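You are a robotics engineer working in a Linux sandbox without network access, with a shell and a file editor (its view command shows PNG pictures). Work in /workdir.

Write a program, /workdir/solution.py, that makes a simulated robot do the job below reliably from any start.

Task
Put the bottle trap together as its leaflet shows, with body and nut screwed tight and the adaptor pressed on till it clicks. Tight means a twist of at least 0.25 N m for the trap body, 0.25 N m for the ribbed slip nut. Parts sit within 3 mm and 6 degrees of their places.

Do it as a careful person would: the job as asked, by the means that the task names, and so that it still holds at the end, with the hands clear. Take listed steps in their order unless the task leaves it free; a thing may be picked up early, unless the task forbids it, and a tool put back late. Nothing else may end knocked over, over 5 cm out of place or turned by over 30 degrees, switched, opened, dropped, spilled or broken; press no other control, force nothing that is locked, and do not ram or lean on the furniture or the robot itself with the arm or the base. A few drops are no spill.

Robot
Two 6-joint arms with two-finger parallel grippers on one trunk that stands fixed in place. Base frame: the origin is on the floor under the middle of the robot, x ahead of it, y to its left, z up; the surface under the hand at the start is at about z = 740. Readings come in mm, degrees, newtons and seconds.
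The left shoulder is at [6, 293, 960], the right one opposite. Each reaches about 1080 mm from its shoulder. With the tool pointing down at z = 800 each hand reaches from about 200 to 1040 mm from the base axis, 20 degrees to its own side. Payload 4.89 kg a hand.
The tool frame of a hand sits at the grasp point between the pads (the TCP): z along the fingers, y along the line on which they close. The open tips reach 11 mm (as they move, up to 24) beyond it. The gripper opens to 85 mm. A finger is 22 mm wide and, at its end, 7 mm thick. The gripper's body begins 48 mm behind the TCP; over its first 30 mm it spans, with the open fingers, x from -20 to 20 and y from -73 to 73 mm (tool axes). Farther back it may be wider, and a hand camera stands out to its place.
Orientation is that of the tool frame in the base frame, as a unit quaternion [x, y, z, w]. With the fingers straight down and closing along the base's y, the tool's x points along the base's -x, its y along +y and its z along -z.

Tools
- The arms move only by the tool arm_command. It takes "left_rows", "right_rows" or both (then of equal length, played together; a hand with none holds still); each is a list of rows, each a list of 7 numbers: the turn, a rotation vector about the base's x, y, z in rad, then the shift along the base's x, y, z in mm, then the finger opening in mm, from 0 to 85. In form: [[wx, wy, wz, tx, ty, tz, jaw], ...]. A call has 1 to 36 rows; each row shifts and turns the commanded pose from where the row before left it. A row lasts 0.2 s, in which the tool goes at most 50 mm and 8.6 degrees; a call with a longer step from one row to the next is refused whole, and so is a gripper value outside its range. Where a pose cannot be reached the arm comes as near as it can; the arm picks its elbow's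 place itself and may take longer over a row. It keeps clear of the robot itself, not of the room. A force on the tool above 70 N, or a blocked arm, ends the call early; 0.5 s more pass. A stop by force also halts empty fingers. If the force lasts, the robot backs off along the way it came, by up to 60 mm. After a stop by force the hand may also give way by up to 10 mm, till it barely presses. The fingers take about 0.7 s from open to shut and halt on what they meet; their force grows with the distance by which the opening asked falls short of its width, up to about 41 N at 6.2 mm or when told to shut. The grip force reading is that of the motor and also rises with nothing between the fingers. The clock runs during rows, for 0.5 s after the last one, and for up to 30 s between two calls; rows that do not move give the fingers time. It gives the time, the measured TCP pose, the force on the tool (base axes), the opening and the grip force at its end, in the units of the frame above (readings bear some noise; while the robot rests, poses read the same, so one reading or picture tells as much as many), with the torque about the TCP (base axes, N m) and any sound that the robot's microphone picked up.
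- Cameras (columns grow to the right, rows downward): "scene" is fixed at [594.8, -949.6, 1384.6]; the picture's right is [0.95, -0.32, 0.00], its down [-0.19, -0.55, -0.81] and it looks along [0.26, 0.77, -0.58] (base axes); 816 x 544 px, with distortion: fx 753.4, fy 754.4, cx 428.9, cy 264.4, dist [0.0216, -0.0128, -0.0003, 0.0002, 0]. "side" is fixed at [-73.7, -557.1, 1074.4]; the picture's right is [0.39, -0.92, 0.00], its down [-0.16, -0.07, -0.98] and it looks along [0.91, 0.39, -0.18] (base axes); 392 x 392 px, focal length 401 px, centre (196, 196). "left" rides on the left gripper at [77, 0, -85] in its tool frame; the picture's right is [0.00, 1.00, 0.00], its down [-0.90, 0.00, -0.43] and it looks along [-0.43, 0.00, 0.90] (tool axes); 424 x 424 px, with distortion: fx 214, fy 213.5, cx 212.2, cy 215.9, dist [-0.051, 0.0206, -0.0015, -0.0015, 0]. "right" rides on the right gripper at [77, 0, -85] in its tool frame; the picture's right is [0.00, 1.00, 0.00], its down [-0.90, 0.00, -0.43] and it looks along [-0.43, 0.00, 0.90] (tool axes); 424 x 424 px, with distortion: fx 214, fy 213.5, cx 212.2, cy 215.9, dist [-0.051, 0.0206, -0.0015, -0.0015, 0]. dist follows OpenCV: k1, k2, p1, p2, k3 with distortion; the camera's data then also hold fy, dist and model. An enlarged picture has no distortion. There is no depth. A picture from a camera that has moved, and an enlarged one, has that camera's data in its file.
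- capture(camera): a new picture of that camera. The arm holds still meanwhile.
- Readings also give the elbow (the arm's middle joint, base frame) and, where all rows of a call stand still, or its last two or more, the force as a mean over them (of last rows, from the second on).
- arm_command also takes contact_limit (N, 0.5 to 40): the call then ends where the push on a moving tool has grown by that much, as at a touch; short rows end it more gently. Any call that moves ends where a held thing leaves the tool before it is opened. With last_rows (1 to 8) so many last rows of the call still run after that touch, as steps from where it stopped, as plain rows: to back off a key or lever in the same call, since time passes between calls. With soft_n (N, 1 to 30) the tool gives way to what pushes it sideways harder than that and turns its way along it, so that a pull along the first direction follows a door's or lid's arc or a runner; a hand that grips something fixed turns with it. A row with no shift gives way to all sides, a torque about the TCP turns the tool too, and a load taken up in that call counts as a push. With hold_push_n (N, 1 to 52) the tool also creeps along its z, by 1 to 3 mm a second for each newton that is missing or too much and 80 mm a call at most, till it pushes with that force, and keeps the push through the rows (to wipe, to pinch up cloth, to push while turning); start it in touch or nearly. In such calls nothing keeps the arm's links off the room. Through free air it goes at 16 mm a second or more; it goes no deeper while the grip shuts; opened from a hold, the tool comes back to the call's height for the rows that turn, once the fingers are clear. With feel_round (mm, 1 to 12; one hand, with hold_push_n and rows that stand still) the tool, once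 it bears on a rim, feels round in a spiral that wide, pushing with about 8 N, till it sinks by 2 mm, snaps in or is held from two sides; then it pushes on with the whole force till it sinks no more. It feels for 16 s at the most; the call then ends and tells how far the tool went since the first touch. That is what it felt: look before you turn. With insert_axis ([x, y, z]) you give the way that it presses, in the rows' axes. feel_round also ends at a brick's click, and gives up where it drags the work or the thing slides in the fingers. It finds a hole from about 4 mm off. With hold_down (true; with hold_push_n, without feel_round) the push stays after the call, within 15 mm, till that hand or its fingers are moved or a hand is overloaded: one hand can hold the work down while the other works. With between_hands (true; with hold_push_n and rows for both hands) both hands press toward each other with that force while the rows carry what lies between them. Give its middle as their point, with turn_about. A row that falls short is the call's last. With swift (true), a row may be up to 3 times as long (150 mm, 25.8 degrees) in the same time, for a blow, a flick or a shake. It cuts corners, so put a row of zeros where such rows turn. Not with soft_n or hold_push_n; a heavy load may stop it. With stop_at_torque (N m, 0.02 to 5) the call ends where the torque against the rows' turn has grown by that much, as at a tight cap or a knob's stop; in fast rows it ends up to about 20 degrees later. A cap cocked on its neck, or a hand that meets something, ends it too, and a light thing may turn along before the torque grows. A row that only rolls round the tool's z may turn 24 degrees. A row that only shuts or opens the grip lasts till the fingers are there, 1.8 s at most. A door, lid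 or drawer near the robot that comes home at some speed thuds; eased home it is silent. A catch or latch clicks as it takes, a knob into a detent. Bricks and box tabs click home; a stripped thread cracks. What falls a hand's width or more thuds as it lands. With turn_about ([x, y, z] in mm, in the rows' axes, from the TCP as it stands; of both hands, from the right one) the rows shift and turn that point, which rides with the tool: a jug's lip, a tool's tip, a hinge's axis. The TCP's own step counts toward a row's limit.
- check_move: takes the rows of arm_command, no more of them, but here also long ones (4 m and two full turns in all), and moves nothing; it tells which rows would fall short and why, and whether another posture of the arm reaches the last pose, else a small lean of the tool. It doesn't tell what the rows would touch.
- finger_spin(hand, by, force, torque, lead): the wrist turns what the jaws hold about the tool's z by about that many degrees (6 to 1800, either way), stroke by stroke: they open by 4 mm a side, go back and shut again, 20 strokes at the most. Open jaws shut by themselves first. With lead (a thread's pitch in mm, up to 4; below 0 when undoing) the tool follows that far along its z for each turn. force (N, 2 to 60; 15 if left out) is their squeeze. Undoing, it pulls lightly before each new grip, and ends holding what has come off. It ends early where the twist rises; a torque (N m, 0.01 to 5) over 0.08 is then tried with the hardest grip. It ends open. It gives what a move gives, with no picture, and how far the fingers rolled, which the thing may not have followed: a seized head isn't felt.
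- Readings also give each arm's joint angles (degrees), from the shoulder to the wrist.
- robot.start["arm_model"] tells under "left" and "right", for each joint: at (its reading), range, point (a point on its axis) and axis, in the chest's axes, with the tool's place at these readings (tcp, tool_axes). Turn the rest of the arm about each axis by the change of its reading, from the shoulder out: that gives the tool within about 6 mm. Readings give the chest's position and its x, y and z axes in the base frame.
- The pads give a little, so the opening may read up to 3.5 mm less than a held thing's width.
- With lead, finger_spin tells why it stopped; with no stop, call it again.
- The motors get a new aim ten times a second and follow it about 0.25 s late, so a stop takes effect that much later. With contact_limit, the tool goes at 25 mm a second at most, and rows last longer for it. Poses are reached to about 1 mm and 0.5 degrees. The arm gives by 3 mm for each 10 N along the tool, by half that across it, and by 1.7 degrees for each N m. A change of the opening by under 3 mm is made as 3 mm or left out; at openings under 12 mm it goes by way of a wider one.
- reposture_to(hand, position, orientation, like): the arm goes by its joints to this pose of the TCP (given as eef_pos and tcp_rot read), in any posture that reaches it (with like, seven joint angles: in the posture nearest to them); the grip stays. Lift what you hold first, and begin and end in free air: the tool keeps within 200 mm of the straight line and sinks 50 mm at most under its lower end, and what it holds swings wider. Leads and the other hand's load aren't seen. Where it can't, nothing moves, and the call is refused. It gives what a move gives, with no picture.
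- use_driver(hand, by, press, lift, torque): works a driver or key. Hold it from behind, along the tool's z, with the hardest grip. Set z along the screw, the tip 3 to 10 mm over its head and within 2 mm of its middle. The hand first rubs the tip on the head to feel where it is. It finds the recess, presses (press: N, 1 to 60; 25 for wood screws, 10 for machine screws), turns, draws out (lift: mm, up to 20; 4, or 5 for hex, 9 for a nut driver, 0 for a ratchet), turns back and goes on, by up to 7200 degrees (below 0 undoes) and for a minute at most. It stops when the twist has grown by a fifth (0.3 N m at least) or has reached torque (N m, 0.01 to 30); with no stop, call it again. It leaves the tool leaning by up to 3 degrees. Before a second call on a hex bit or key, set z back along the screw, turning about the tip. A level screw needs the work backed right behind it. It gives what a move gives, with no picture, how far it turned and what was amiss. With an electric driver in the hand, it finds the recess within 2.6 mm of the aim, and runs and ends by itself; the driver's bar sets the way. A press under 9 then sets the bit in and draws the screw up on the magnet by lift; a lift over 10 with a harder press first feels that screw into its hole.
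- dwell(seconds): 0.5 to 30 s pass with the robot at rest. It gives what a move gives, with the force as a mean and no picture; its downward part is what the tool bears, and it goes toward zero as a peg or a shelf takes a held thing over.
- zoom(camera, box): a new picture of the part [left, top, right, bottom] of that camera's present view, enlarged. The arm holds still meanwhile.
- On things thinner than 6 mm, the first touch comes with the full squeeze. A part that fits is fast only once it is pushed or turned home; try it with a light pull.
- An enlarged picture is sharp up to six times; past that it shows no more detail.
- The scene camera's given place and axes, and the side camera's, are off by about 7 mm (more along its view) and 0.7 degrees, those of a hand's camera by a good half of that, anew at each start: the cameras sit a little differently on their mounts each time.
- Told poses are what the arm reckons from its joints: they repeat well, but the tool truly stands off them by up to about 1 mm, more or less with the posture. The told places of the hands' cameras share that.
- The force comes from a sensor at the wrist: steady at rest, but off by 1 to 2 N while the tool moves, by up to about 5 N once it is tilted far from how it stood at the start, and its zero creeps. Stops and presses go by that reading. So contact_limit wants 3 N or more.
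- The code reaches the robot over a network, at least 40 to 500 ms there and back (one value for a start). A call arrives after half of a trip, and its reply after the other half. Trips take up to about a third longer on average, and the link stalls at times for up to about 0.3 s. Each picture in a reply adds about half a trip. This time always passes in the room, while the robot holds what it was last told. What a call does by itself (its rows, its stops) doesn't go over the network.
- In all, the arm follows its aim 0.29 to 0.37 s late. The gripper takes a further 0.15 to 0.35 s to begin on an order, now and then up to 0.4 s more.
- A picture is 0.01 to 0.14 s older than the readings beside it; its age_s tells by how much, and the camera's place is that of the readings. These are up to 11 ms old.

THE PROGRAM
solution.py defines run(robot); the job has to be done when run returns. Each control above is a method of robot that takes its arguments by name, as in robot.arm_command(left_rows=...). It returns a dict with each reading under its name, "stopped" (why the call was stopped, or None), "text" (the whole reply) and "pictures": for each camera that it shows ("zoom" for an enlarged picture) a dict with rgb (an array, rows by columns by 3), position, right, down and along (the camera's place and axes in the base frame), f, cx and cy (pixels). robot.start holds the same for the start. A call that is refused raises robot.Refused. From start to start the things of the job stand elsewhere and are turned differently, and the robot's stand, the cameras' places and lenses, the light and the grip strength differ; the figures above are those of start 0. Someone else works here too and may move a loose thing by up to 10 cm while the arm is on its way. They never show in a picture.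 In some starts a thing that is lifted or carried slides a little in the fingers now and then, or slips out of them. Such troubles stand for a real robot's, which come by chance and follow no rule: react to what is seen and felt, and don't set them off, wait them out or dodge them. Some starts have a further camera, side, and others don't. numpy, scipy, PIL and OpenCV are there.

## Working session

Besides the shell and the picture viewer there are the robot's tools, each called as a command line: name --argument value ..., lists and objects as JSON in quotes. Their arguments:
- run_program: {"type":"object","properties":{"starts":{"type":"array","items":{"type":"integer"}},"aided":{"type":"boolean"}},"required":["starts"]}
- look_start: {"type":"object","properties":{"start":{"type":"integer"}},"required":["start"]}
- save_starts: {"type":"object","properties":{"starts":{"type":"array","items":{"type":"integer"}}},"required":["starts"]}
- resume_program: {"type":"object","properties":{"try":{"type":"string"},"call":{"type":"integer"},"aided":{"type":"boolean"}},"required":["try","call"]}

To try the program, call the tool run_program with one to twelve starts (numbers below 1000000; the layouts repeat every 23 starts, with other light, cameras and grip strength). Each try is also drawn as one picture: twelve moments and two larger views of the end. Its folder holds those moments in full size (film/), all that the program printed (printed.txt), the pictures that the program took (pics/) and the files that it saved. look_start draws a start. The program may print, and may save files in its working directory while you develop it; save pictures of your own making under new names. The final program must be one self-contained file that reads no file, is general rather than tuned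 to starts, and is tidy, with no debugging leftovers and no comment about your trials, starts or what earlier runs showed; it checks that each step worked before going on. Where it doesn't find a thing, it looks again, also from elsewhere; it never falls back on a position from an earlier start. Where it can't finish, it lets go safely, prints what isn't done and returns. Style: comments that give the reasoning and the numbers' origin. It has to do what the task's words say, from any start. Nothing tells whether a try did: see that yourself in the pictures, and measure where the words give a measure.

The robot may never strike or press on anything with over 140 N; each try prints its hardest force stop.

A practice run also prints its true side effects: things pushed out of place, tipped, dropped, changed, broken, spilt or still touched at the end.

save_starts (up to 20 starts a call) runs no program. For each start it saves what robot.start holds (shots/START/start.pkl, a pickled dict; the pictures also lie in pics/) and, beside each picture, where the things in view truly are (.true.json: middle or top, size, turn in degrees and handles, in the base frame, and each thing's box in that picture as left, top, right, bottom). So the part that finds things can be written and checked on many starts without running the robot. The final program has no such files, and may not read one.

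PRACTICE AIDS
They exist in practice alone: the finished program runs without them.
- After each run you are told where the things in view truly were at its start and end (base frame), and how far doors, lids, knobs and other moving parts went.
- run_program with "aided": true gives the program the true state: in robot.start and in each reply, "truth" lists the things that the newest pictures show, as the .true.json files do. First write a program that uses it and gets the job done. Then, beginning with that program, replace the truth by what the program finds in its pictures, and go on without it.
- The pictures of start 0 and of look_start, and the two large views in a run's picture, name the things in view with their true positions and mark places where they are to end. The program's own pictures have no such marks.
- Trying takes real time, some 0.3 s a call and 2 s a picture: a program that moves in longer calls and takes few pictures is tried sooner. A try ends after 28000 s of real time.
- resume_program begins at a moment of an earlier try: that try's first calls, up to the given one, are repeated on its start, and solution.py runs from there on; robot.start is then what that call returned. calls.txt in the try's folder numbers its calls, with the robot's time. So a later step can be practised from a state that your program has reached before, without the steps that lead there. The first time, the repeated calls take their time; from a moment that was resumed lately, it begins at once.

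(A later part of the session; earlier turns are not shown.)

```bash
cd /workdir/dev; cat src/30_vision.py src/35_arm.py
```

```text
# ---------------------------------------------------------------------------
# Seeing
# ---------------------------------------------------------------------------

class Picture:
    """An undistorted picture with the camera's placement and a test for what blocks its view."""

    def __init__(self, data, camera=None, blocked=None):
        self.camera = camera or Frame(data["position"], np.column_stack([data["right"], data["down"], data["along"]]))
        self.blocked = blocked or (lambda points: np.zeros(len(points), bool))
        self.f, self.centre = float(data["f"]), np.array([data["cx"], data["cy"]]) - 0.5
        rgb = np.asarray(data["rgb"], np.float32)
        if data.get("dist") is not None:
            lens, ideal = (np.array([[self.f, 0, self.centre[0]], [0, fy, self.centre[1]], [0, 0, 1]])
                           for fy in (data.get("fy", self.f), self.f))
            maps = cv2.initUndistortRectifyMap(
                lens, np.array(data["dist"], float), None, ideal, rgb.shape[1::-1], cv2.CV_32FC1)
            rgb = cv2.remap(rgb, *maps, cv2.INTER_CUBIC, borderMode=cv2.BORDER_REPLICATE)
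        # Logarithms make an edge in shadow count as much as one in full light; the 20 grey
        # levels keep the grain of dark places down.
        self.log = np.log(rgb.clip(0) + 20)
        self.size = np.array(rgb.shape[1::-1])
        self.slopes = {}

    def pixels(self, points):
        seen = self.camera.into(points)
        return self.centre + self.f * seen[..., :2] / np.maximum(seen[..., 2:], 1.0)

    def shows(self, points):
        pixels = self.pixels(points)
        return ((pixels > 1) & (pixels < self.size - 2)).all(axis=1) & ~self.blocked(points)

    def box(self, points):
        """The box round some points, with a margin, at the picture's aspect and within it."""
        pixels = self.pixels(points).clip(0, self.size)
        low, high = pixels.min(axis=0), pixels.max(axis=0)
        half = self.size / 2 * np.clip(((high - low + 20) / self.size).max(), 1 / 6, 1)
        middle = np.clip((low + high) / 2, half, self.size - half)
        return [int(round(v)) for v in (*(middle - half), *(middle + half))]

    def scale(self, point):
        """Pixels per mm at a point."""
        return self.f / max(self.camera.into(point)[2], 40.0)

    def slope(self, blur):
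        """The change to the right and downward per blur radius, for each colour."""
        blur = 1.25 ** round(np.log(max(blur, 0.8)) / np.log(1.25))
        if blur not in self.slopes:
            smooth = cv2.GaussianBlur(self.log, (0, 0), blur)
            dx, dy = (cv2.Sobel(smooth, -1, *order, scale=blur / 8) for order in ((1, 0), (0, 1)))
            xx, xy, yy = (dx * dx).sum(axis=2), (dx * dy).sum(axis=2), (dy * dy).sum(axis=2)
            size = np.sqrt(xx + yy) + 1e-9
            grain = float(np.percentile(size[::3, ::3], 35))
            # The direction as a doubled angle, so that it is alike for light on dark and dark on light.
            direction = (xx - yy + 2j * xy) / (size * (size + 0.04 + 2 * grain))
            direction[[0, -1], :] = direction[:, [0, -1]] = 0
            self.slopes[blur] = dx, dy, direction.astype(np.complex64), grain
        return self.slopes[blur]

    def trace(self, solid, frame, spacing):
        """A placed solid's edge points, with their pixels and their normals in the picture."""
        points, tangents = solid.edges(frame, self.camera.p, spacing)
        pixels = self.pixels(points)
        along = unit(self.pixels(points + 0.01 * tangents) - pixels)
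        return points, pixels, along[:, ::-1] * [-1, 1]


def sample(image, pixels):
    pixels = np.atleast_3d(pixels).reshape(len(pixels), -1, 2).astype(np.float32)
    return cv2.remap(image, pixels, None, cv2.INTER_CUBIC, borderMode=cv2.BORDER_REPLICATE)


def in_sight(picture, points, others):
    """Which points the picture shows, past the hand and past other placed solids."""
    shown = picture.shows(points)
    for solid, frame in others:
        middle = frame.at(solid.height / 2) - picture.camera.p
        near = shown & (length(np.cross(unit(points - picture.camera.p), middle)) < np.hypot(solid.reach, solid.height / 2))
        if near.any():
            shown[near] = ~solid.hides(frame.into(points[near]), frame.into(picture.camera.p))
    return shown


def resemblance(picture, solid, R, places, step, pool=np.mean):
    """How well the picture's edges follow the solid's, turned by R, at each of many places."""
    scores = np.zeros(len(places))
    # Within a tile of a third of its distance the solid shows much the same edges.
    tile = length(places.mean(axis=0) - picture.camera.p) / 3
    tiles = np.round((places - places.mean(axis=0)) / tile) @ [1, 100, 10000]
    for members in (np.flatnonzero(tiles == key) for key in np.unique(tiles)):
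        middle = Frame(places[members].mean(axis=0), R)
        if not picture.shows(places[members][::max(1, len(members) // 40)] + solid.height / 2 * middle.z).any():
            continue
        points, _, normals = picture.trace(solid, middle, 6.0)
        direction = picture.slope(0.5 * step * picture.scale(points.mean(axis=0)))[2]
        shifts = ((places[members] - middle.p) @ picture.camera.R).astype(np.float32)
        x, y, z = (a[:, None] + b for a, b in zip(shifts.T, picture.camera.into(points).astype(np.float32).T))
        zoom = np.float32(picture.f) / np.maximum(z, 1)
        column, row = ((v * zoom + np.float32(c + 0.5)).astype(np.int32).clip(0, int(n) - 1)
                       for v, c, n in zip((x, y), picture.centre, picture.size))
        expected = ((normals[:, 0] - 1j * normals[:, 1]) ** 2).astype(np.complex64)
        scores[members] = pool((direction.ravel()[row * int(picture.size[0]) + column] * expected).real, axis=1)
    return scores


def candidates(picture, solid, turns, places, step, count):
    """The likeliest placements among the given turns and places, well apart from each other."""
    scores = np.array([resemblance(picture, solid, turn.R, places + turn.p, step) for turn in turns])
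    best, scores = scores.argmax(axis=0), scores.max(axis=0)
    found = []
    while len(found) < count and scores.max() > 0.05:
        k = scores.argmax()
        found.append(turns[best[k]] + places[k])
        scores[length(places - places[k]) < 4 * step] = 0
    return found


def colour_match(picture, solid, frame, others=()):
    """How much more of the solid's silhouette than of its surround has its colour (up to 1)."""
    pixels = picture.pixels(frame.out(solid.skin))
    cell = 1.5 * picture.scale(frame.at(solid.height / 2))
    low, high = np.clip([pixels.min(axis=0) - 5 * cell, pixels.max(axis=0) + 5 * cell], 0, picture.size - 1)
    ticks = [np.arange(a, b + cell, cell) for a, b in zip(low, high)]
    pixels = grid(*ticks)
    rays = unit(np.column_stack([(pixels - picture.centre) / picture.f, np.ones(len(pixels))]))
    far = length(frame.at(solid.height / 2) - picture.camera.p)
    inside = solid.hides(frame.into(picture.camera.out(2 * far * rays)), frame.into(picture.camera.p))
    near = cv2.dilate(inside.reshape(len(ticks[0]), -1).astype(np.uint8), np.ones((7, 7), np.uint8)).ravel() > 0
    near[near] = in_sight(picture, picture.camera.out(far * rays[near]), others)
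    inside = inside[near]
    if min(inside.sum(), (~inside).sum()) < 20:
        return 0.0
    red, green, blue = sample(picture.log, pixels[near])[:, 0].T
    # The parts are neutral, blue or deep green, on a red mat and a pale green table.
    tint = green - (red + blue) / 2
    neutral = (green - red > -0.19) & (np.abs(tint) < 0.09)
    light = green - np.median(green[~inside])
    tests = {
        "white": neutral & (light > -0.3),
        "grey": neutral & (light > -0.7) & (light < 0.9),
        "black": (light < np.where(neutral, 0.1, -0.4)) & (tint < 0.2) & (blue < red + 0.1),
        "green": tint > 0.27,
        "blue": (blue > red) & (blue > green)}
    like = np.any([tests[shape.colour] for shape, _ in solid.pieces], axis=0)
    return like[inside].mean() * (1 - like[~inside].mean())


class Sighting:
    """A solid's placement, refined from a guess till its edges lie on the picture's.

    play says how far it may be from the guess: three shifts and three turns, in the base's
    axes and about the point of its axis at the height pivot. The support is the share of its
    edges that the picture bears out; the merit also goes by its colour, unless the edges leave no doubt.
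    """

    SEEDS = np.vstack([np.zeros(6), np.random.default_rng(0).normal(size=(80, 6))])

    def __init__(self, picture, solid, guess, play, others=(), pivot=0.0, within=3.0):
        self.picture, self.solid, self.frame, self.others = picture, solid, guess, others
        self.support = self.colour = self.merit = self.evidence = 0.0
        stiffness = np.diag(1 / np.r_[play[:3], np.radians(play[3:])] ** 2)
        moved = np.zeros(6)
        for reach in sorted({max(within, 3.0), 3.0, 1.2, 0.5}, reverse=True):
            points, pixels, normals = picture.trace(solid, self.frame, 2.5)
            shown = in_sight(picture, points, others)
            self.shown = shown.mean()
            if shown.sum() < 20:
                return
            points, pixels, normals = points[shown], pixels[shown], normals[shown]
            centre = self.frame.at(pivot)
            scale = picture.scale(points.mean(axis=0))
            motions = [*np.eye(3), *(np.cross(axis, points - centre) for axis in np.eye(3))]
            effect = np.stack([((picture.pixels(points + 1e-4 * m) - pixels) * normals).sum(axis=1) / 1e-4
                               for m in motions], axis=1)
            # Edges count as matched within the model's error, the pixels' and that of working linearly.
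            tolerance = np.hypot(0.45, scale * (0.1 + 0.1 * reach))
            change = self.best_change(pixels, normals, effect, max(reach * scale, 1.5), tolerance, stiffness, moved)
            moved += change
            R = rotation(change[3:]) @ self.frame.R
            self.frame = Frame(centre + change[:3] - pivot * R[:, 2], R)
        self.colour = colour_match(picture, solid, self.frame, others)
        # Up to 0.3 of the edges can match by chance, so what is mostly hidden counts for less.
        self.evidence = (self.support - 0.3) * len(points)
        self.merit = self.support * max(self.colour, self.support - 0.15) * min(1.0, self.shown / 0.6)

    def nearest_edges(self, pixels, normals, offsets, blur):
        """For each offset along each normal: where the nearest edge is, and how clear (0 to 1)."""
        dx, dy, _, grain = self.picture.slope(blur)
        dx, dy = (sample(d, pixels[:, None] + offsets[:, None] * normals[:, None]) for d in (dx, dy))
        nx, ny = normals[:, None, :1], normals[:, None, 1:]
        across, along = length(dx * nx + dy * ny), length(dy * nx - dx * ny)
        before, after = np.roll(across, 1, axis=1), np.roll(across, -1, axis=1)
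        peak = (across > before) & (across >= after) & (across > 2 * along) & (across > 2 * grain)
        peak[:, [0, -1]] = False
        place = offsets + 0.5 * (offsets[1] - offsets[0]) * (after - before) / (2 * across - before - after + 1e-9)
        place = np.where(peak, place, 1e3)
        index = np.arange(len(offsets))
        left = np.maximum.accumulate(np.where(peak, index, 0), axis=1)
        right = np.minimum.accumulate(np.where(peak, index, index[-1])[:, ::-1], axis=1)[:, ::-1]
        rows = np.arange(len(pixels))[:, None]
        nearest = np.where(np.abs(place[rows, left] - offsets) < np.abs(place[rows, right] - offsets), left, right)
        clear = across ** 2 / (across ** 2 + (3 * grain + 0.003) ** 2)
        return place[rows, nearest], clear[rows, nearest]

    def best_change(self, pixels, normals, effect, reach, tolerance, stiffness, moved):
        """Chamfers put like edges 1 mm apart, so the match is run from many seeds and the best kept."""
        step = max(0.5, tolerance / 3)
        offsets = span(1.5 * reach + 2, step)
        edge, clear = self.nearest_edges(pixels, normals, offsets, 0.8 * tolerance)
        rows = np.arange(len(pixels))
        scatter = np.linalg.inv(effect.T @ effect * 12 / (len(pixels) * reach ** 2) + stiffness)
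        changes = self.SEEDS @ np.linalg.cholesky(scatter).T
        # Neighbouring points share their errors: about ten count as one measurement.
        worth = 0.1 / tolerance ** 2
        products = (effect[:, :, None] * effect[:, None, :]).reshape(-1, 36)
        for width in tolerance * np.array([3, 2, 2, 1.5, 1, 1, 1]):
            shifts = changes @ effect.T
            bins = np.rint((shifts - offsets[0]) / step).astype(int).clip(0, len(offsets) - 1)
            match = 1 / (1 + ((edge[rows, bins] - shifts) / width) ** 2)
            weights = worth * clear[rows, bins] * match ** 2
            normal = (weights @ products).reshape(-1, 6, 6)
            pull = (weights * edge[rows, bins]) @ effect - stiffness @ moved
            changes = np.linalg.solve(normal + stiffness, pull[..., None])[..., 0]
        support = (clear[rows, bins] * match).sum(axis=1)
        best = np.argmax(0.1 * support - ((changes + moved) ** 2 @ stiffness).sum(axis=1))
        self.support = support[best] / len(pixels)
        return changes[best]


def search(picture, solid, places, play, others=(), turns=(Frame(),), count=20, step=2.0, pivot=0.0):
    """Sightings of a solid at the given places and turns, the most convincing first."""
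    found = []
    for guess in candidates(picture, solid.core, turns, places, step, count):
        if count < 5 or colour_match(picture, solid.core, guess, others) > 0.15:
            found.append(Sighting(picture, solid.core, guess, play, others, pivot, 1.5 * step))
    found.sort(key=lambda sighting: -sighting.merit)
    found = [a for k, a in enumerate(found) if all(length(a.frame.p - b.frame.p) > 20 for b in found[:k])][:3]
    if solid.core is not solid:
        # The round core was found first; the outlet may point any way from it.
        for k, core in enumerate(found):
            spins = [Frame(R=core.frame.R @ about("z", spin)) for spin in range(0, 360, 5)]
            scores = [resemblance(picture, solid, spin.R, core.frame.p[None], 3.0, np.sum)[0] for spin in spins]
            found[k] = Sighting(picture, solid, spins[np.argmax(scores)] + core.frame.p, play, others, pivot)
    return sorted(found, key=lambda sighting: -sighting.merit)


# ---------------------------------------------------------------------------
# The arm
# ---------------------------------------------------------------------------

ROLL_LIMIT = 166.0  # the last joint's range is 175 either way
LIMB_RADIUS = 58.0  # of the joints' housings
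BEAM_EDGE = np.array([165.0, 797.0])  # x and z of the upper front edge of the beam that bears the arms
CAMERA_TIP = (100, 16, -78)  # in the tool's frame
SHUT = 1.2  # an opening below this has nothing in it
STIFFNESS = 1.9  # N for each mm by which the aim lies beyond what the tool bears on


def tip_depth(gap):
    """How far the fingertips reach past the TCP: they swing on links 57 mm long."""
    return 11 + 57.15 * (np.sqrt(1 - ((gap / 2 - 5) / 57.15) ** 2) - 0.755)


def hand_boxes(gap):
    """The hand as boxes in (x, |y|, z) of the tool frame: their low and high corners.

    The first three are the finger, then come the gripper's body, the wrist, its cable box and the camera.
    """
    y, tip = gap / 2, tip_depth(gap)
    boxes = np.array([
        [(-11, y, tip - 5), (11, y + 9, tip)],
        [(-11, y, tip - 40), (11, y + 14.5, tip - 5)],
        [(-20, y, -48), (20, min(73, y + 42), tip - 38)],
        [(-20, -1, -78), (20, min(73, y + 56), -48)],
        [(-30, -1, -103), (30, 50, -67)],
        [(-42, -1, -190), (42, 42, -103)],
        [(-58, -1, -170), (-35, 22, -92)],
        [(35, -1, -128), CAMERA_TIP]], float)
    return boxes[:, 0], boxes[:, 1]


class Hand:
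    """A hand as something that is in the way or in the view, like a Solid."""

    radius, reach, height = 0.0, 220.0, 0.0

    def __init__(self, gap):
        self.low, self.high = hand_boxes(gap)
        half = np.vstack([grid(*(np.linspace(a, b, int((b - a) / 14) + 2) for a, b in zip(low, high)))
                          for low, high in zip(self.low, self.high)])
        self.skin = np.vstack([half, half * [1, -1, 1]])

    def hides(self, points, eye):
        apart = length(eye - eye.clip(self.low, self.high)) > 18  # A camera doesn't see its own housing.
        hidden = np.zeros(len(points), bool)
        for mirror in ([1, 1, 1], [1, -1, 1]):
            a, b = ((corner[apart, None] - eye * mirror) / ((points - eye) * mirror + 1e-9)
                    for corner in (self.low - 0.8, self.high + 0.8))
            hidden |= (np.minimum(a, b).max(axis=2).clip(0) < np.maximum(a, b).min(axis=2).clip(None, 1)).any(axis=0)
        return hidden


class Arm:
    """One arm: its kinematics, its moves and its camera."""

    def __init__(self, robot, side):
        self.robot, self.side, self.readings, self.zero = robot, side, {}, 0.0
        self.note(robot.start)
        self.opening = min(85.0, self.gap)
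        model = robot.start["arm_model"][side]
        joints = np.vstack([model["point"], model["tcp"]]) + robot.start["chest position"]
        hinge = np.array(model["axis"][1])
        self.base = joints[0]
        # The shoulder, elbow and wrist lie in parallel planes, each offset from the base's axis.
        self.offsets = (joints[2:6] - self.base) @ hinge
        self.upper, self.fore = length(np.cross(joints[3:5] - joints[2:4], hinge))
        self.knuckle = length(np.cross(joints[7] - joints[5], self.pose.z))
        self.hand = (joints[7] - joints[5]) @ self.pose.z
        self.lens = Picture(robot.start["pictures"][side])
        self.mount = self.pose.inverse() @ self.lens.camera

    def note(self, reply):
        prefix = self.side + "_"
        self.readings.update({key[len(prefix):]: value for key, value in reply.items() if key.startswith(prefix)})
        self.pose = Frame(self.readings["eef_pos"], Rotation.from_quat(self.readings["tcp_rot"]).as_matrix())
        self.gap = self.readings["finger_gap"]
        self.flipped = self.readings["joint angles"][5] < 0
        self.push = self.readings["force"][2] - self.zero
        return reply

    # Kinematics

    def plane(self, p, z):
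        """For a TCP and tool axis: the wrist's centre, the hinge axis and the last link's direction."""
        wrist = p - self.hand * z
        out = wrist - self.base
        bearing = np.arctan2(out[1], out[0]) - np.arcsin(np.clip(self.offsets[3] / length(out[:2]), -1, 1))
        hinge = np.array([-np.sin(bearing), np.cos(bearing), 0])
        return wrist, hinge, unit(np.cross(z, hinge)) * (-1 if self.flipped else 1)

    def roll(self, pose):
        """The last joint's angle, anticlockwise as seen from behind the hand."""
        link = self.plane(pose.p, pose.z)[2]
        return heading([-link @ pose.x, -link @ pose.y])

    def posed(self, p, roll, z=-UP):
        link = self.plane(np.asarray(p, float), z)[2]
        return Frame(p, np.column_stack([-link, np.cross(link, z), z]) @ about("z", -roll))

    def limbs(self, pose):
        """Points along the arm's links, elbow up; None if the pose is out of reach."""
        wrist, hinge, link = self.plane(pose.p, pose.z)
        knuckle = wrist - self.knuckle * link
        chord = knuckle - self.offsets[3] * hinge - self.base
        far = length(chord)
        # The last 8 mm of the reach take the elbow's last 16 degrees, where it steers badly.
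        if not 200 < far < self.upper + self.fore - 8 or abs(self.roll(pose)) > ROLL_LIMIT + 3:
            return None
        along = (far ** 2 + self.upper ** 2 - self.fore ** 2) / (2 * far)
        elbow = (along * chord + np.sqrt(self.upper ** 2 - along ** 2) * np.cross(chord, hinge)) / far
        upper_arm = self.base + self.offsets[0] * hinge + np.linspace(0 * elbow, elbow, 6)
        forearm = self.base + self.offsets[1] * hinge + np.linspace(elbow, chord, 6)
        return np.vstack([upper_arm, forearm, knuckle, wrist])

    def turned_over(self):
        """The arm as it would stand with its wrist flipped: pointing outward, in the free air ahead of the chest."""
        arm, p = copy(self), np.array([400.0, 0.0, TABLE + 260])
        if not arm.flipped:
            arm.flipped = True
            arm.pose = arm.posed(p, 0, unit(unit((p - arm.base) * [1, 1, 0]) - 0.3 * UP))
        return arm

    def between(self, a, b, step=35.0, turn=7.5):
        """Poses from a to b. Going by the last joint's angle keeps off its end stop."""
        rolls, tilt = (self.roll(a), self.roll(b)), angle(a.z, b.z)
        count = max(1, int(np.ceil(max(length(b.p - a.p) / step, np.hypot(rolls[1] - rolls[0], tilt) / turn))))
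        while True:
            poses = [a] + [self.posed(a.p + s * (b.p - a.p), rolls[0] + s * (rolls[1] - rolls[0]),
                                      rotation(np.radians(s * tilt) * unit(np.cross(a.z, b.z))) @ a.z)
                           for s in np.arange(1, count + 1) / count]
            if min(np.sum(m.R * n.R) for m, n in zip(poses, poses[1:])) > 1 + 2 * np.cos(np.radians(turn + 0.5)):
                return poses[1:]
            count += 1 + count // 10

    # Moves

    def play(self, rows, **options):
        """Run rows of a turn and a shift; tells why they were stopped, if they were."""
        for k in range(0, len(rows), 36):
            batch = [[*map(float, row), float(self.opening)] for row in rows[k:k + 36]]
            self.reply = self.note(self.robot.arm_command(**{self.side + "_rows": batch}, **options))
            if self.reply["stopped"]:
                return self.reply["stopped"]
            if "out of reach" in self.reply["text"]:
                raise Setback("the arm could not reach a pose")
        return None

    def follow(self, poses, **options):
        poses = [self.pose, *poses]
        return self.play([np.r_[Rotation.from_matrix(b.R @ a.R.T).as_rotvec(), b.p - a.p]
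                          for a, b in zip(poses, poses[1:] + poses[-1:])], **options)

    def move(self, *stations, step=35.0, turn=7.5):
        legs = zip([self.pose, *stations], stations)
        stopped = stations and self.follow([pose for a, b in legs for pose in self.between(a, b, step, turn)])
        if stopped:
            raise Setback(stopped)

    def flip_wrist(self):
        """Turn the wrist over, so that its last link stands above a level hand rather than below."""
        pose, angles = self.turned_over().pose, self.readings["joint angles"]
        self.note(self.robot.reposture_to(hand=self.side, position=pose.p.tolist(), like=[*angles[:4], 0, -90, 0],
                                          orientation=Rotation.from_matrix(pose.R).as_quat().tolist()))

    def settle(self, pose):
        """Make up for what a move fell short by. The joints stick and slip by half a millimetre."""
        for _ in range(2):
            miss = pose.p - self.pose.p
            if length(miss) > 0.7:
                self.shift(0.7 * miss)

    def feel(self, pose, step=4.0, limit=5.0):
        """Go toward a pose till something is touched; tells whether it was."""
        stopped = self.follow(self.between(self.pose, pose, step), contact_limit=limit)
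        if stopped and "left the tool" in stopped:
            raise Setback(stopped)
        return bool(stopped)

    def shift(self, by, step=4.0):
        """Shift the arm's aim, which under a load lies beyond the measured pose."""
        count = int(length(by) / step) + 1
        return self.play([np.r_[0, 0, 0, by / count]] * count + [np.zeros(6)])

    def ease(self):
        """Take the push off. The aim stays where it is put, so the hand would drop as it opens."""
        if self.push > 2:
            self.shift(UP * (self.push - 1) / STIFFNESS, step=8.0)

    def tare(self):
        """Take the present readings for no load, since the sensor's zero creeps."""
        self.zero, self.push = self.readings["force"][2], 0.0

    def rest(self):
        self.play(np.zeros((3, 6)))

    def fingers(self, opening):
        if opening != self.opening:
            self.opening = opening
            self.rest()

    # The hand's camera

    def picture(self, points=None):
        """The camera's whole view, or an enlarged picture of the part that holds the points."""
        if points is None:
            reply = self.robot.capture(camera=self.side)
        else:
            self.lens.camera = self.pose @ self.mount
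            reply = self.robot.zoom(camera=self.side, box=self.lens.box(points))
        pose, hand, eye = self.pose, Hand(self.gap), self.mount.p
        return Picture(reply["pictures"][self.side if points is None else "zoom"], pose @ self.mount,
                       lambda points: hand.hides(pose.into(points), eye))

    def calibrate(self, groups):
        """Correct the camera's mount till each group of sightings shows one place on the table; gives those."""
        sightings = [(k, s) for k, group in enumerate(groups) for s in group]
        poses = [s.picture.camera @ self.mount.inverse() for _, s in sightings]
        # A sighting is good to half a pixel across the view and, going by size, to 1 % along it.
        rays = [s.frame.p - s.picture.camera.p for _, s in sightings]
        scatters = [(0.1 + 0.5 / s.picture.scale(s.frame.p)) ** 2 * np.eye(3) + 0.01 ** 2 * np.outer(ray, ray)
                    for (_, s), ray in zip(sightings, rays)]
        weights = np.linalg.inv(np.linalg.cholesky(scatters))

        def mount(x):
            return self.mount @ Frame(x[:3], rotation(np.radians(x[3:6])))

        def misfit(x):
            errors = [weight @ ((pose @ mount(x)).out(s.picture.camera.into(s.frame.p)) - [*x[6 + 2 * k:8 + 2 * k], TABLE])
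                      for (k, s), pose, weight in zip(sightings, poses, weights)]
            return np.r_[np.ravel(errors), x[:3] / 8.0, x[3:6] / 0.5]

        x = np.r_[np.zeros(6), np.ravel([group[0].frame.p[:2] for group in groups])]
        for loss in ("soft_l1", "cauchy"):
            x = least_squares(misfit, x, loss=loss).x
        LOG("mount", x[:6], np.median(np.abs(misfit(x))), misfit(x)[-15:-6])
        self.mount = mount(x)
        return x[6:].reshape(-1, 2)
```

```bash
cd /workdir/dev; cat src/40_room.py
```

```text
# ---------------------------------------------------------------------------
# The workplace
# ---------------------------------------------------------------------------

# Measured from the middle of the red mat, with x toward the leaflet and y toward the wall.
MAT_HALF = np.array([184.0, 166.0])
TABLE_FROM, TABLE_TO = np.array([-215.0, -188.0]), np.array([250.0, 232.0])
WALL_Y = 244.0
LEAFLET_FOOT, LEAFLET_TOP = np.array([250.0, 0.0, 0.0]), np.array([404.0, 0.0, 255.0])


def find_mat(pictures):
    """The mat's frame and how well it shows, from its red edge against the green table."""
    cell = 4.0
    xs, ys = np.arange(150, 1300, cell), np.arange(-850, 850, cell)
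    points = grid(xs, ys, [TABLE])
    slopes = np.zeros((len(xs), len(ys), 2), np.float32)
    for picture in pictures:
        redness = sample(cv2.GaussianBlur(picture.log, (0, 0), 1.0) @ np.float32([1, -2, 1]),
                         picture.pixels(points).reshape(len(xs), len(ys), 2))
        slope = np.stack(np.gradient(cv2.GaussianBlur(redness, (0, 0), 1.5)), axis=2)
        # The edge gives about 0.1 a cell; stronger colours must not count for more.
        slopes += slope / (length(slope)[..., None] + 0.05) * picture.shows(points).reshape(len(xs), -1, 1)
    ticks = span(length(MAT_HALF) + 10, cell)
    best = (-np.inf, None)
    for yaw in range(-90, 90):
        R = about("z", yaw)
        inside = (MAT_HALF - np.abs(grid(ticks, ticks) @ R[:2, :2])).min(axis=1).reshape(len(ticks), -1)
        pattern = np.stack(np.gradient(np.clip(inside / cell + 0.5, 0, 1)), axis=2).astype(np.float32)
        scores = cv2.matchTemplate(slopes, pattern / length(pattern).sum(), cv2.TM_CCORR)
        i, j = np.unravel_index(scores.argmax(), scores.shape)
        mat = Frame((xs[i] - ticks[0], ys[j] - ticks[0], TABLE), R)
        # The wall and the leaflet are on the two sides that face away from the robot.
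        if (mat.into(np.zeros(3))[:2] < 0).all() and scores[i, j] > best[0]:
            best = (scores[i, j], mat)
    return best


STANDING = np.array([9, 9, 0.5, 0.3, 0.3, 5])  # play of a thing that stands on the table
LYING = np.array([9, 9, 1, 3, 3, 8])
# A height clear of all loose things, wherever somebody may have put them meanwhile.
SKYLINE = TABLE + TUBE.height + 14
MOST_LEAN = 61  # of the hand, before its wrist comes too close to the table
SLACK = 2.0  # of a planned margin, this much may be lost by the time that the hand is there
LEANS = range(0, MOST_LEAN, 8)


class Bench:
    """The table with what stands on it."""

    def __init__(self, mat, things=(), hands=()):
        self.mat, self.things, self.hands = mat, dict(things), list(hands)

    def others(self, *solids):
        return [(solid, frame) for solid, frame in self.things.items() if solid not in solids] + self.hands

    def places(self, step):
        return self.mat.out(grid(*(np.arange(a, b, step) for a, b in zip(TABLE_FROM, TABLE_TO - 10)), [0]))

    def sightings(self, picture, solid, play, toppled):
        yield from search(picture, solid, self.places(2.0), play, self.others())
        if toppled and solid not in RINGS:
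            middle, lying = solid.height / 2, solid.resting(solid.lying())
            turns = [Frame(R=about("z", yaw)) @ (lying + -lying.at(middle) * [1, 1, 0]) for yaw in range(0, 360, 10)]
            yield from search(picture, solid, self.places(4.0), LYING, self.others(), turns, step=4.0, pivot=middle)
            yield from search(picture, solid, self.places(2.0), play, self.others(), [solid.resting(about("x", 180))])

    def survey(self, pictures, solids, play=STANDING, toppled=True):
        """Look for solids all over the table, enter those that are found and give their sightings."""
        claims = []
        for solid in solids:
            seen = [s for picture in pictures for s in self.sightings(picture, solid, play, toppled)]
            for sighting in seen:
                group = [s for s in seen if length(s.frame.p - sighting.frame.p) < 20 and s.frame.z @ sighting.frame.z > 0.9]
                likelihood = 1.0 if sighting.frame.tilt < 45 else 0.8
                claims.append((likelihood * length([s.merit for s in group]), max(group, key=lambda s: s.merit), group))
        groups = []
        # One part's circles can pass for another's, so each place goes to its strongest claim.
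        for merit, best, group in sorted(claims, key=lambda claim: -claim[0]):
            middle = best.frame.at(best.solid.height / 2)
            taken = any(length((frame.at(solid.height / 2) - middle)[:2]) < solid.radius + best.solid.radius - 12
                        for solid, frame in self.others())
            if merit > 0.2 and best.solid not in self.things and not taken:
                self.things[best.solid] = best.frame
                groups.append(group)
        return groups

    def track(self, picture, solid, within=6.0, play=STANDING):
        """The best sighting of a thing close to where it is entered, if there is any."""
        frame, others = self.things[solid], self.others(solid)
        places = grid(frame.p[0] + span(within, 2.0), frame.p[1] + span(within, 2.0), [TABLE])
        play, pivot = (LYING, solid.height / 2) if frame.lies else (play, 0.0)
        return next(iter(search(picture, solid, places, play, others, [solid.resting(frame.R)], 2, pivot=pivot)), None)

    def review(self, picture, solids):
        """Bring those things that a picture shows up to date, and strike out those that are gone."""
        confirmed = []
        for solid in solids:
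            shown = in_sight(picture, picture.trace(solid, self.things[solid], 6.0)[0], self.others(solid)).mean()
            seen = self.track(picture, solid) if shown > 0.3 else None
            # A thing that is there gives 0.4 and more, an empty place seldom over 0.3.
            evidence = seen.merit + seen.support if seen else 0.0
            if evidence > 0.4 and seen.merit > 0.1:
                self.things[solid] = seen.frame
                confirmed.append(solid)
            elif evidence < 0.33 and shown > 0.75:
                LOG("   gone", solid.name, seen and (seen.merit, seen.support))
                del self.things[solid]
        return confirmed

    def room(self, points):
        """How far points are from the wall and from the leaflet, which leans back on a stand."""
        local = self.mat.into(points)
        face = np.cross(unit(LEAFLET_TOP - LEAFLET_FOOT), [0, 1, 0])
        leaflet = np.maximum((local - LEAFLET_FOOT) @ face, local[..., 2] - LEAFLET_TOP[2])
        return np.minimum(WALL_Y - local[..., 1], leaflet)

    def off_table(self, points):
        """How far points are above the table or beyond its near edge."""
        local = self.mat.into(points)
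        return np.maximum(local[..., 2], TABLE_FROM[0] - 12 - local[..., 0])

    def clearance(self, arm, pose, gap, target=None, load=None, passing=False):
        """The room to spare round the arm, the hand and its load; below zero, the pose won't do.

        The fingers may touch the target. Margins: 12 mm to the room, which is known from the
        mat to about 6 mm, and 4 mm to the things, which are known to 2 mm. In passing, when
        the arm lags behind its aim, that is 12 mm too, and nothing may get between the fingers.
        """
        limbs = arm.limbs(pose)
        if limbs is None:
            return -np.inf
        (low, high), margin = hand_boxes(gap), 12 if passing else 4
        if passing:
            low[:, 1] = -1
        corners = low[:, None] + (high - low)[:, None] * grid([0, 1], [1], [0, 1])
        corners = pose.out(np.concatenate([corners, corners * [1, -1, 1]], axis=1))
        spare = [self.room(limbs).min() - LIMB_RADIUS - 12, self.off_table(limbs).min() - LIMB_RADIUS - 12,
                 self.room(corners[2:]).min() - 12, self.off_table(corners[2:]).min() - 6,
                 self.room(corners[:2]).min() - 3]
        if load is not None:
            spare.append(self.room(pose.out(load)).min() + 2)
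        for solid, frame in self.others():
            if min(spare) < -SLACK:
                break
            points = frame.out(solid.skin)
            local = pose.into(points)
            folded = np.column_stack([local[:, 0], np.abs(local[:, 1]), local[:, 2]])[:, None]
            first = 3 if solid is target else 0
            spare.append(length(folded - folded.clip(low[first:], high[first:])).min() - margin)
            spare.append(length(points[::5, None] - limbs[-4:]).min() - LIMB_RADIUS - 8)
            if load is not None and solid is not target:
                spare.append(length(local[::2, None] - load[::3]).min() - margin - 2)
        return min(spare)

    def spare(self, arm, stations, *hand, **options):
        """The least clearance on the way through some stations."""
        least = np.inf
        for a, b in zip(stations, stations[1:]):
            for pose in arm.between(a, b, 25.0, 15.0)[::-1]:
                least = min(least, self.clearance(arm, pose, *hand, **options))
                if least < -SLACK:
                    return least
        return least

    def approach(self, solid, pose):
        """The pose from which to look before gripping: back along the fingers, past the part and the skyline."""
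        frame = self.things[solid]
        near = pose + pose.z * (pose.into(frame.out(solid.skin))[:, 2].min() - tip_depth(0) - 6)
        rise = max(20.0, SKYLINE - near.at(tip_depth(0))[2])
        return near + pose.z * rise / min(pose.z[2], -0.7)

    def best_pose(self, arm, solid, grip, leans=LEANS):
        """The handiest pose of the tool for a grip, at the first of the leans that allows any."""
        frame = self.things[solid]
        uppermost = heading(UP @ frame.R) if frame.lies else 0.0
        for lean in leans:
            options = []
            # The camera has to stay off the table also when the part is stood up.
            sides = [a for a in {lean, -lean} if lean > MOST_LEAN or grip.pose(0, a).out(CAMERA_TIP)[2] > 11]
            for spin, signed in grid(uppermost + np.arange(0, 360, 15), sides):
                pose = frame @ grip.pose(spin, signed)
                tips = pose.out(grid([-11, 11], np.array([-1, 1]) * (grip.loose / 2 + 7), [tip_depth(grip.width)]))
                lift = max(0.0, TABLE + 1.2 - tips[:, 2].min())
                if angle(pose.z, -UP) > MOST_LEAN - 3 or lift * -pose.z[2] > 4.5:  # On a lying part few spins are of use.
                    continue
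                pose += lift * UP
                spare = self.clearance(arm, pose, grip.loose, solid)
                if spare >= 0 and abs(arm.roll(pose)) < ROLL_LIMIT - 6:
                    spare = min(spare, self.spare(arm, [pose, self.approach(solid, pose)], grip.loose, solid))
                    if spare >= 0:
                        turn = abs(arm.roll(pose) - arm.roll(arm.pose))
                        options.append((turn / 20 + 150 * abs(pose.y[2]) - min(spare, 20), pose))
            if options:
                return cheapest(options)
        return None

    def handle(self, arm, solid):
        """A grip to move a thing by, with the tool's pose; if it can be, one that lets it be stood upright."""
        for grip, leans in ((CARRYING[solid], [*LEANS, 88, 76, 66]), (BY_THE_FOOT.get(solid), range(92, 141, 8))):
            pose = grip and self.best_pose(arm, solid, grip, leans)
            if pose:
                return grip, pose
        return None
```

```bash
cd /workdir/dev; cat src/60_job.py
```

```text
# ---------------------------------------------------------------------------
# Handling
# ---------------------------------------------------------------------------

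class Handler:
    """Finds things on the bench, picks them up and sets them down."""

    def __init__(self, robot):
        self.robot = robot
        self.scene = Picture(robot.start["pictures"]["scene"])
        self.bench = Bench(find_mat([Picture(robot.start["pictures"][name]) for name in ("scene", "left", "right")])[1])
        self.things = self.bench.things
        self.arm, self.helper = sorted((Arm(robot, side) for side in ("left", "right")),
                                       key=lambda arm: length(arm.base - self.bench.mat.p))
        self.expected = list(PARTS)  # what should be somewhere on the table
        self.reserved = []  # places to be kept free, each with its radius
        self.held = self.grip = self.in_hand = None

    # Getting about

    @property
    def load(self):
        return self.in_hand.out(self.held.skin) if self.held else None

    @property
    def trap(self):
        return self.expected[0]

    @property
    def loose(self):
        return [solid for solid in self.things if solid is not self.trap or not self.bench.hands]

    @property
    def headroom(self):
        return max(SKYLINE, TABLE + self.trap.height + 14)

    @property
    def ceiling(self):
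        """A height clear of everything, the helper's camera too."""
        return max(self.headroom, TABLE + 175)

    def home(self, roll, height):
        return self.arm.posed([*self.bench.mat.out([-50, -30, 0])[:2], height], roll)

    def spare(self, stations, gap, target=None, passing=False):
        return self.bench.spare(self.arm, stations, gap, target, self.load, passing)

    def level(self, pose):
        """The height of the lowest point of the fingertips and the load."""
        tips = grid([-11, 11], [0], [tip_depth(self.arm.gap if self.held else 0)])
        return pose.out(np.vstack([tips, self.load]) if self.held else tips)[:, 2].min()

    def levelled(self, pose, height, way=UP):
        return pose + way * (height - self.level(pose)) / max(way[2], 0.3)

    def climb(self, pose, height, gap):
        """Stations from a pose toward a height: straight up, back along the fingers, or drawing in as well."""
        stations = [pose]
        inward, homeward = (unit((p - pose.p) * [1, 1, 0]) for p in (self.home(0, 0).p, self.arm.base))
        for stage in (SKYLINE, height):
            start = stations[-1]
            if self.level(start) < stage - SLACK:
                ends = [self.levelled(start, stage, way)
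                        for way in (UP, -pose.z, UP + 0.5 * inward, UP + 1.2 * inward, UP + homeward)]
                stations += cheapest([(-min(0, self.spare([start, end], gap)), [end]) for end in ends] + [(SLACK, [])])
        return stations

    def high_way(self, goal, gap):
        """Stations up, across above the skyline, and down; over the trap or by the table's middle if need be."""
        arm = self.arm
        for height in (np.clip(max(self.level(arm.pose), self.level(goal)), SKYLINE, self.ceiling), self.ceiling):
            up, down = self.climb(arm.pose, height, arm.gap), self.climb(goal, height, gap)[::-1]
            middles = [self.levelled(self.home(arm.roll(end), TABLE), height) for end in (up[-1], down[0])]
            for via in ([], middles[:1], middles[1:], middles):
                if self.spare([up[-1], *via, down[0]], min(gap, arm.gap), passing=True) >= -SLACK:
                    return up[1:], [*via, down[0]], down[1:]
        raise Setback("the arm has no clear way")

    def travel(self, goal, opening=None):
        """Take the empty hand to a pose and an opening."""
        arm = self.arm
        opening = opening or arm.opening
        up, across, down = self.high_way(goal, opening)
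        arm.move(*up)
        arm.fingers(min(opening, arm.opening))
        arm.move(*across)
        arm.fingers(opening)
        arm.move(*down)

    def carry(self, goal):
        """Take the load to a pose as one does with a slippery thing: slowly, and no higher than need be."""
        arm = self.arm
        stations, height = [arm.pose], self.level(arm.pose)
        for pose in arm.between(arm.pose, self.levelled(goal, height), 14.0, 7.0):
            while height < self.ceiling and self.spare([self.levelled(pose, height)] * 2, arm.gap, passing=True) < -SLACK:
                height += 12
                stations.append(stations[-1] + 12 * UP)
            stations.append(self.levelled(pose, height))
        LOG("   carry", height - TABLE, self.spare([*stations, goal], arm.gap))
        if self.spare([*stations, goal], arm.gap) < -SLACK:
            stations = sum(self.high_way(goal, arm.gap), [])
        arm.move(*stations, goal, step=16.0)

    def withdraw(self):
        """Back the hand out along its fingers till it is above what it has let go, or its load is off the trap."""
        arm = self.arm
        over_trap = self.trap in self.things and length((arm.pose.p - self.things[self.trap].p)[:2]) < 50
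        rise = (self.headroom if over_trap else TABLE if self.held else SKYLINE) - self.level(arm.pose)
        for way in (-arm.pose.z, unit(UP + 0.3 * unit((arm.base - arm.pose.p) * [1, 1, 0]))):
            goal = arm.pose + way * rise / max(way[2], 0.5)
            if rise > 1 and arm.limbs(goal) is not None:
                return arm.move(goal, step=10.0 if self.held else 25.0)

    # Finding things

    def overviews(self, height, rolls):
        for roll in rolls:
            self.travel(self.home(roll, height), 85.0)
            yield self.arm.picture()

    def settle_in(self):
        """Park the helper, find the parts and calibrate the hand's camera on them."""
        arm, helper, bench = self.arm, self.helper, self.bench
        high = TABLE + 360
        helper.move(helper.pose + UP * (high - helper.pose.p[2]), helper.posed([330, 0.36 * helper.base[1], high], 0))
        pictures = list(self.overviews(TABLE + 215, (0, -110, 110)))
        bench.mat = find_mat(pictures)[1]
        afloat = STANDING + [0, 0, 9, 0, 0, 0]
        self.things.clear()
        groups = bench.survey(pictures, self.expected, afloat, toppled=False)
        LOG("survey", [(g[0].solid.name, len(g), round(float(max(s.merit for s in g)), 2)) for g in groups])
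        # Close views of one part from three sides fix the camera across its view, and
        # the parallax between those from aside and from right above fixes it along the view.
        for solid in sorted(self.things, key=lambda solid: length(self.things[solid].p - self.home(0, TABLE).p)):
            close = []
            for roll, back in ((120, 0), (120, 77), (0, 77), (0, -25), (-120, 0), (-120, 77)):
                pose = arm.posed([*self.things[solid].p[:2], SKYLINE + tip_depth(0)], roll)
                pose += -back * pose.x
                if bench.clearance(arm, pose, arm.gap) < 0:
                    continue
                self.travel(pose)
                seen = bench.track(arm.picture(surround(solid, self.things[solid], 10)), solid, 20.0, afloat)
                if not seen or seen.merit < 0.2:
                    break
                close.append(seen)
            if len(close) >= 4:
                for group, place in zip(groups, arm.calibrate(groups + [close])):
                    self.things[group[0].solid] = Frame([*place, TABLE], self.things[group[0].solid].R)
                return
        raise Setback("no part shows well enough to calibrate the hand's camera")

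    def lost(self):
        return [solid for solid in self.expected if solid not in self.things and solid is not self.held]

    def further_views(self):
        yield from self.overviews(TABLE + 270, [np.clip(self.arm.roll(self.arm.pose), -120, 120)])
        self.scene.camera += self.bench.mat.p - find_mat([self.scene])[1].p
        box = self.scene.box(self.bench.places(50.0) + 30 * UP)
        yield Picture(self.robot.zoom(camera="scene", box=box)["pictures"]["zoom"], self.scene.camera)
        yield from self.overviews(TABLE + 240, (-150, -50, 50, 150))

    def find_lost(self):
        """Look from more and more places for whatever is not where it was."""
        pictures = []
        for picture in self.further_views() if self.lost() else ():
            pictures.append(picture)
            LOG("   seeking", [solid.name for solid in self.lost()])
            self.bench.survey(pictures[-2:], self.lost())
            if not self.lost():
                break

    def glance(self, target):
        """Make sure that the target and the other things in the hand camera's view are where they were."""
        picture = self.arm.picture()
        confirmed = self.bench.review(picture, self.loose)
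        if target not in confirmed:
            self.things.pop(target, None)
        self.bench.survey([picture], self.lost())
        if target not in confirmed or self.lost():
            raise Setback("something has been moved")

    def where(self, solid):
        if solid not in self.things:
            self.find_lost()
        if solid not in self.things:
            raise Setback(f"the {solid.name} is nowhere to be seen")
        return self.things[solid]

    # Picking up

    def inspect(self, solid):
        """Make sure in an enlarged picture which end of a part is which, as it may have fallen."""
        frame = self.things[solid]
        picture = self.arm.picture(surround(solid, frame, 10))
        found = [(0.0, frame)]
        for guess, odds in ((frame, 1.15), (frame @ Frame(solid.height * UP, about("x", 180)), 1.0)):
            self.things[solid] = guess
            seen = self.bench.track(picture, solid, 4.0)
            found += [(-odds * seen.evidence, seen.frame)] if seen else []
            LOG("   inspect", solid.name, guess.tilt, seen and (seen.evidence, seen.support, seen.frame.p - guess.p), V=(picture, seen))
        self.things[solid] = cheapest(found)
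        if self.things[solid].z @ frame.z < 0:
            raise Setback(f"the {solid.name} is the other way round")

    def pick(self, solid, grip, pose):
        """Lift a thing, after a look from close by whether all is still where it was."""
        arm, planned = self.arm, self.things[solid]
        self.travel(self.bench.approach(solid, pose), grip.loose)
        self.glance(solid)
        if solid not in RINGS:
            self.inspect(solid)
        seen, at = self.things[solid], planned.at(grip.low)
        turn = about("z", heading(seen.z) - heading(planned.z) if planned.lies else 0)
        pose = Frame([*seen.at(grip.low)[:2], at[2]], turn) @ (pose + -at)
        if self.spare([arm.pose, pose], grip.loose, solid) < -SLACK:
            raise Setback(f"the way to the {solid.name} is not clear")
        if arm.feel(pose) and length(arm.pose.p - pose.p) > 2:
            del self.things[solid]
            raise Setback(f"the fingers met something on their way to the {solid.name}")
        arm.settle(pose)
        arm.fingers(grip.tight)
        LOG("picked", solid.name, pose.into(arm.pose.p), "lean", angle(pose.z, -UP), "roll", arm.roll(pose), S=arm)
        self.held, self.grip, self.in_hand = solid, grip, arm.pose.inverse() @ self.things.pop(solid)
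        if abs(arm.gap - grip.width) > 3.5 or arm.gap < SHUT:
            self.lose()
        # High enough for the fingertips to pass over the part, should it slip out.
        arm.move(arm.pose + (grip.high - grip.low + 6) * UP, step=5.0)

    def check_hold(self):
        if self.arm.gap < max(SHUT, self.grip.width - 5):
            self.lose()

    def lose(self):
        """Open the fingers, which may still pinch an edge of what has slipped."""
        solid = self.held
        self.let_go()
        raise Setback(f"the {solid.name} is not in the fingers")

    def measure_held(self):
        """See how the load sits in the fingers, in which it may have slid or swivelled; tells if it showed."""
        self.check_hold()
        tool, solid, grip = self.arm.pose, self.held, self.grip
        if grip.offset:  # A pinched ring is out of shape, so its size doesn't tell its distance.
            return False
        frame, pivot = tool @ self.in_hand, (grip.low + grip.high) / 2
        picture = self.arm.picture(surround(solid, frame, 8))
        swivels = [rotation(np.radians(a) * tool.y) @ frame.R for a in span(24, 4.0)]
        places = frame.at(pivot) + grid(span(8, 1.5), span(2, 1.5), np.arange(-4.5, 13, 1.5)) @ tool.R.T
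        found = search(picture, solid, places, np.array([3, 3, 3, 5, 5, 5]), turns=[
            Frame(-pivot * R[:, 2], R) for R in swivels], count=3, step=1.5, pivot=pivot)
        unmoved = Sighting(picture, solid, frame, np.array([1, 1, 1, 2, 2, 5]), pivot=pivot)
        seen = max(found + [unmoved], key=lambda sighting: sighting.support + 0.04 * (sighting is unmoved))
        LOG("   held", solid.name, seen.support, unmoved.support, "moved", (seen.frame.p - frame.p) @ tool.R, "axis", np.degrees(seen.frame.z @ tool.R)[:2], V=(picture, seen))
        if seen.support > 0.35:
            self.in_hand = tool.inverse() @ seen.frame
        elif grip.inside:  # Only the picture tells of a ring, which is too soft to halt the fingers.
            self.lose()
        return seen.support > 0.35

    # Setting down

    def holding_at(self, point, spin=0.0, height=0.0):
        """The tool's pose with the load upright and the point of its axis at that height in a place."""
        tool = self.arm.pose
        R = about("z", spin) @ swing(tool.R @ self.in_hand.z, UP) @ tool.R
        return Frame(point - R @ self.in_hand.at(height), R)

    def resting_on(self, spot, tilt, spin=0.0):
        """The tool's pose with the load on a spot of the table, its axis tilted so far from upright."""
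        R = self.holding_at(spot, spin).R
        R = rotation(np.radians(tilt) * unit(np.cross(R[:, 2], -UP))) @ R
        return self.levelled(Frame(spot - R @ self.in_hand.at(self.held.height / 2), R), TABLE)

    def let_go(self):
        self.arm.fingers(self.grip.loose)
        self.held = None

    def workable(self, p):
        """Whether the hand can turn right round over a place, and reach the finished trap's top."""
        local = self.bench.mat.into(p)[:2]
        return ((local > TABLE_FROM + 28).all() and self.bench.room(p + 200 * UP) > 118 and self.bench.room(p) > 50
                and all(Bench(self.bench.mat).clearance(self.arm, self.arm.posed(p + height * UP, 0), 60) >= 0
                        for height in (120, 260)))

    def free_spots(self, shunned=()):
        """Workable places for the load, the best first: roomy, and then close to where it is."""
        spots = np.array([p for p in self.bench.places(20.0) if self.workable(p)])
        taken = [(frame.at(solid.height / 2), solid.reach) for solid, frame in self.things.items()]
        taken += [*self.reserved, *shunned]
        room = np.min([length((spots - p)[:, :2]) - reach for p, reach in taken], axis=0) - self.held.reach
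        order = np.argsort(length(spots - self.arm.pose.p) / 10 - room.clip(None, 45))
        return spots[order[room[order] > 8]]

    def landing(self, spots, tilt):
        """The first spot on which the load can be left so that a next grip stands it upright, and the tool's pose."""
        arm, bench, solid = self.arm, self.bench, self.held
        for spot in spots:
            poses = [self.resting_on(spot, tilt, spin) for spin in range(0, 360, 20)]
            poses.sort(key=lambda pose: abs(arm.roll(pose) - arm.roll(arm.pose)) + 2 * angle(pose.z, arm.pose.z))
            for pose in poses:
                after = Bench(bench.mat, {**self.things, solid: pose @ self.in_hand}, bench.hands)
                if (self.spare([pose + 100 * UP, pose, pose + -100 * pose.z], self.grip.loose) >= 3
                        and (not tilt or after.best_pose(arm, solid, CARRYING[solid]))):
                    return spot, pose
        raise Setback(f"there is no place to set the {solid.name} down")

    def set_down(self, spots):
        """Stand the load upright, or lay it on its side if it is held so that the hand would meet the table."""
        arm, solid = self.arm, self.held
        self.measure_held()
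        tilt = 0.0 if angle(self.in_hand.z, -UP) < MOST_LEAN else Frame(R=solid.lying()).tilt
        spot, pose = self.landing(spots, tilt)
        self.carry(pose + 12 * UP)
        self.measure_held()
        pose = self.resting_on(spot, tilt)
        arm.move(pose + 6 * UP)
        arm.feel(pose + -3 * UP, step=2.0)
        place = (arm.pose @ self.in_hand).p
        self.things[solid] = solid.resting(pose.R @ self.in_hand.R) + [*place[:2], TABLE]
        LOG("set down", solid.name, place, tilt, S=arm)
        self.let_go()
        self.withdraw()
        LOG("   left", T=(self.robot, solid.name))

    def empty_hand(self):
        """Set down what is held, unless it turns out to be lost, and go clear."""
        try:
            if self.held:
                self.arm.rest()
                self.check_hold()
                self.withdraw()
                self.set_down(self.free_spots())
        except Setback:
            if self.held:
                raise
        self.withdraw()

    def rehome(self, solid, spots=None):
        """Move a thing to a free spot; if it cannot be got at, move a neighbour that is in the way instead."""
        place = self.where(solid).p
        neighbours = sorted(self.loose, key=lambda thing: length(self.things[thing].p - place))
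        cleared = Bench(self.bench.mat, self.things, self.bench.hands)
        for thing in neighbours[:4]:
            if thing is not solid:
                del cleared.things[thing]
                if not cleared.handle(self.arm, solid):
                    continue
            handle = self.bench.handle(self.arm, thing)
            if handle:
                self.pick(thing, *handle)
                return self.set_down(spots or self.free_spots() if thing is solid else self.free_spots([(place, 90)]))
        del self.things[solid]  # The next attempt looks afresh.
        raise Setback(f"the {solid.name} is out of the hand's reach")


def surround(solid, frame, margin):
    """Points that enclose a placed solid with a margin."""
    return (frame.out(solid.skin[::4])[:, None] + margin * np.vstack([np.eye(3), -np.eye(3)])).reshape(-1, 3)
```

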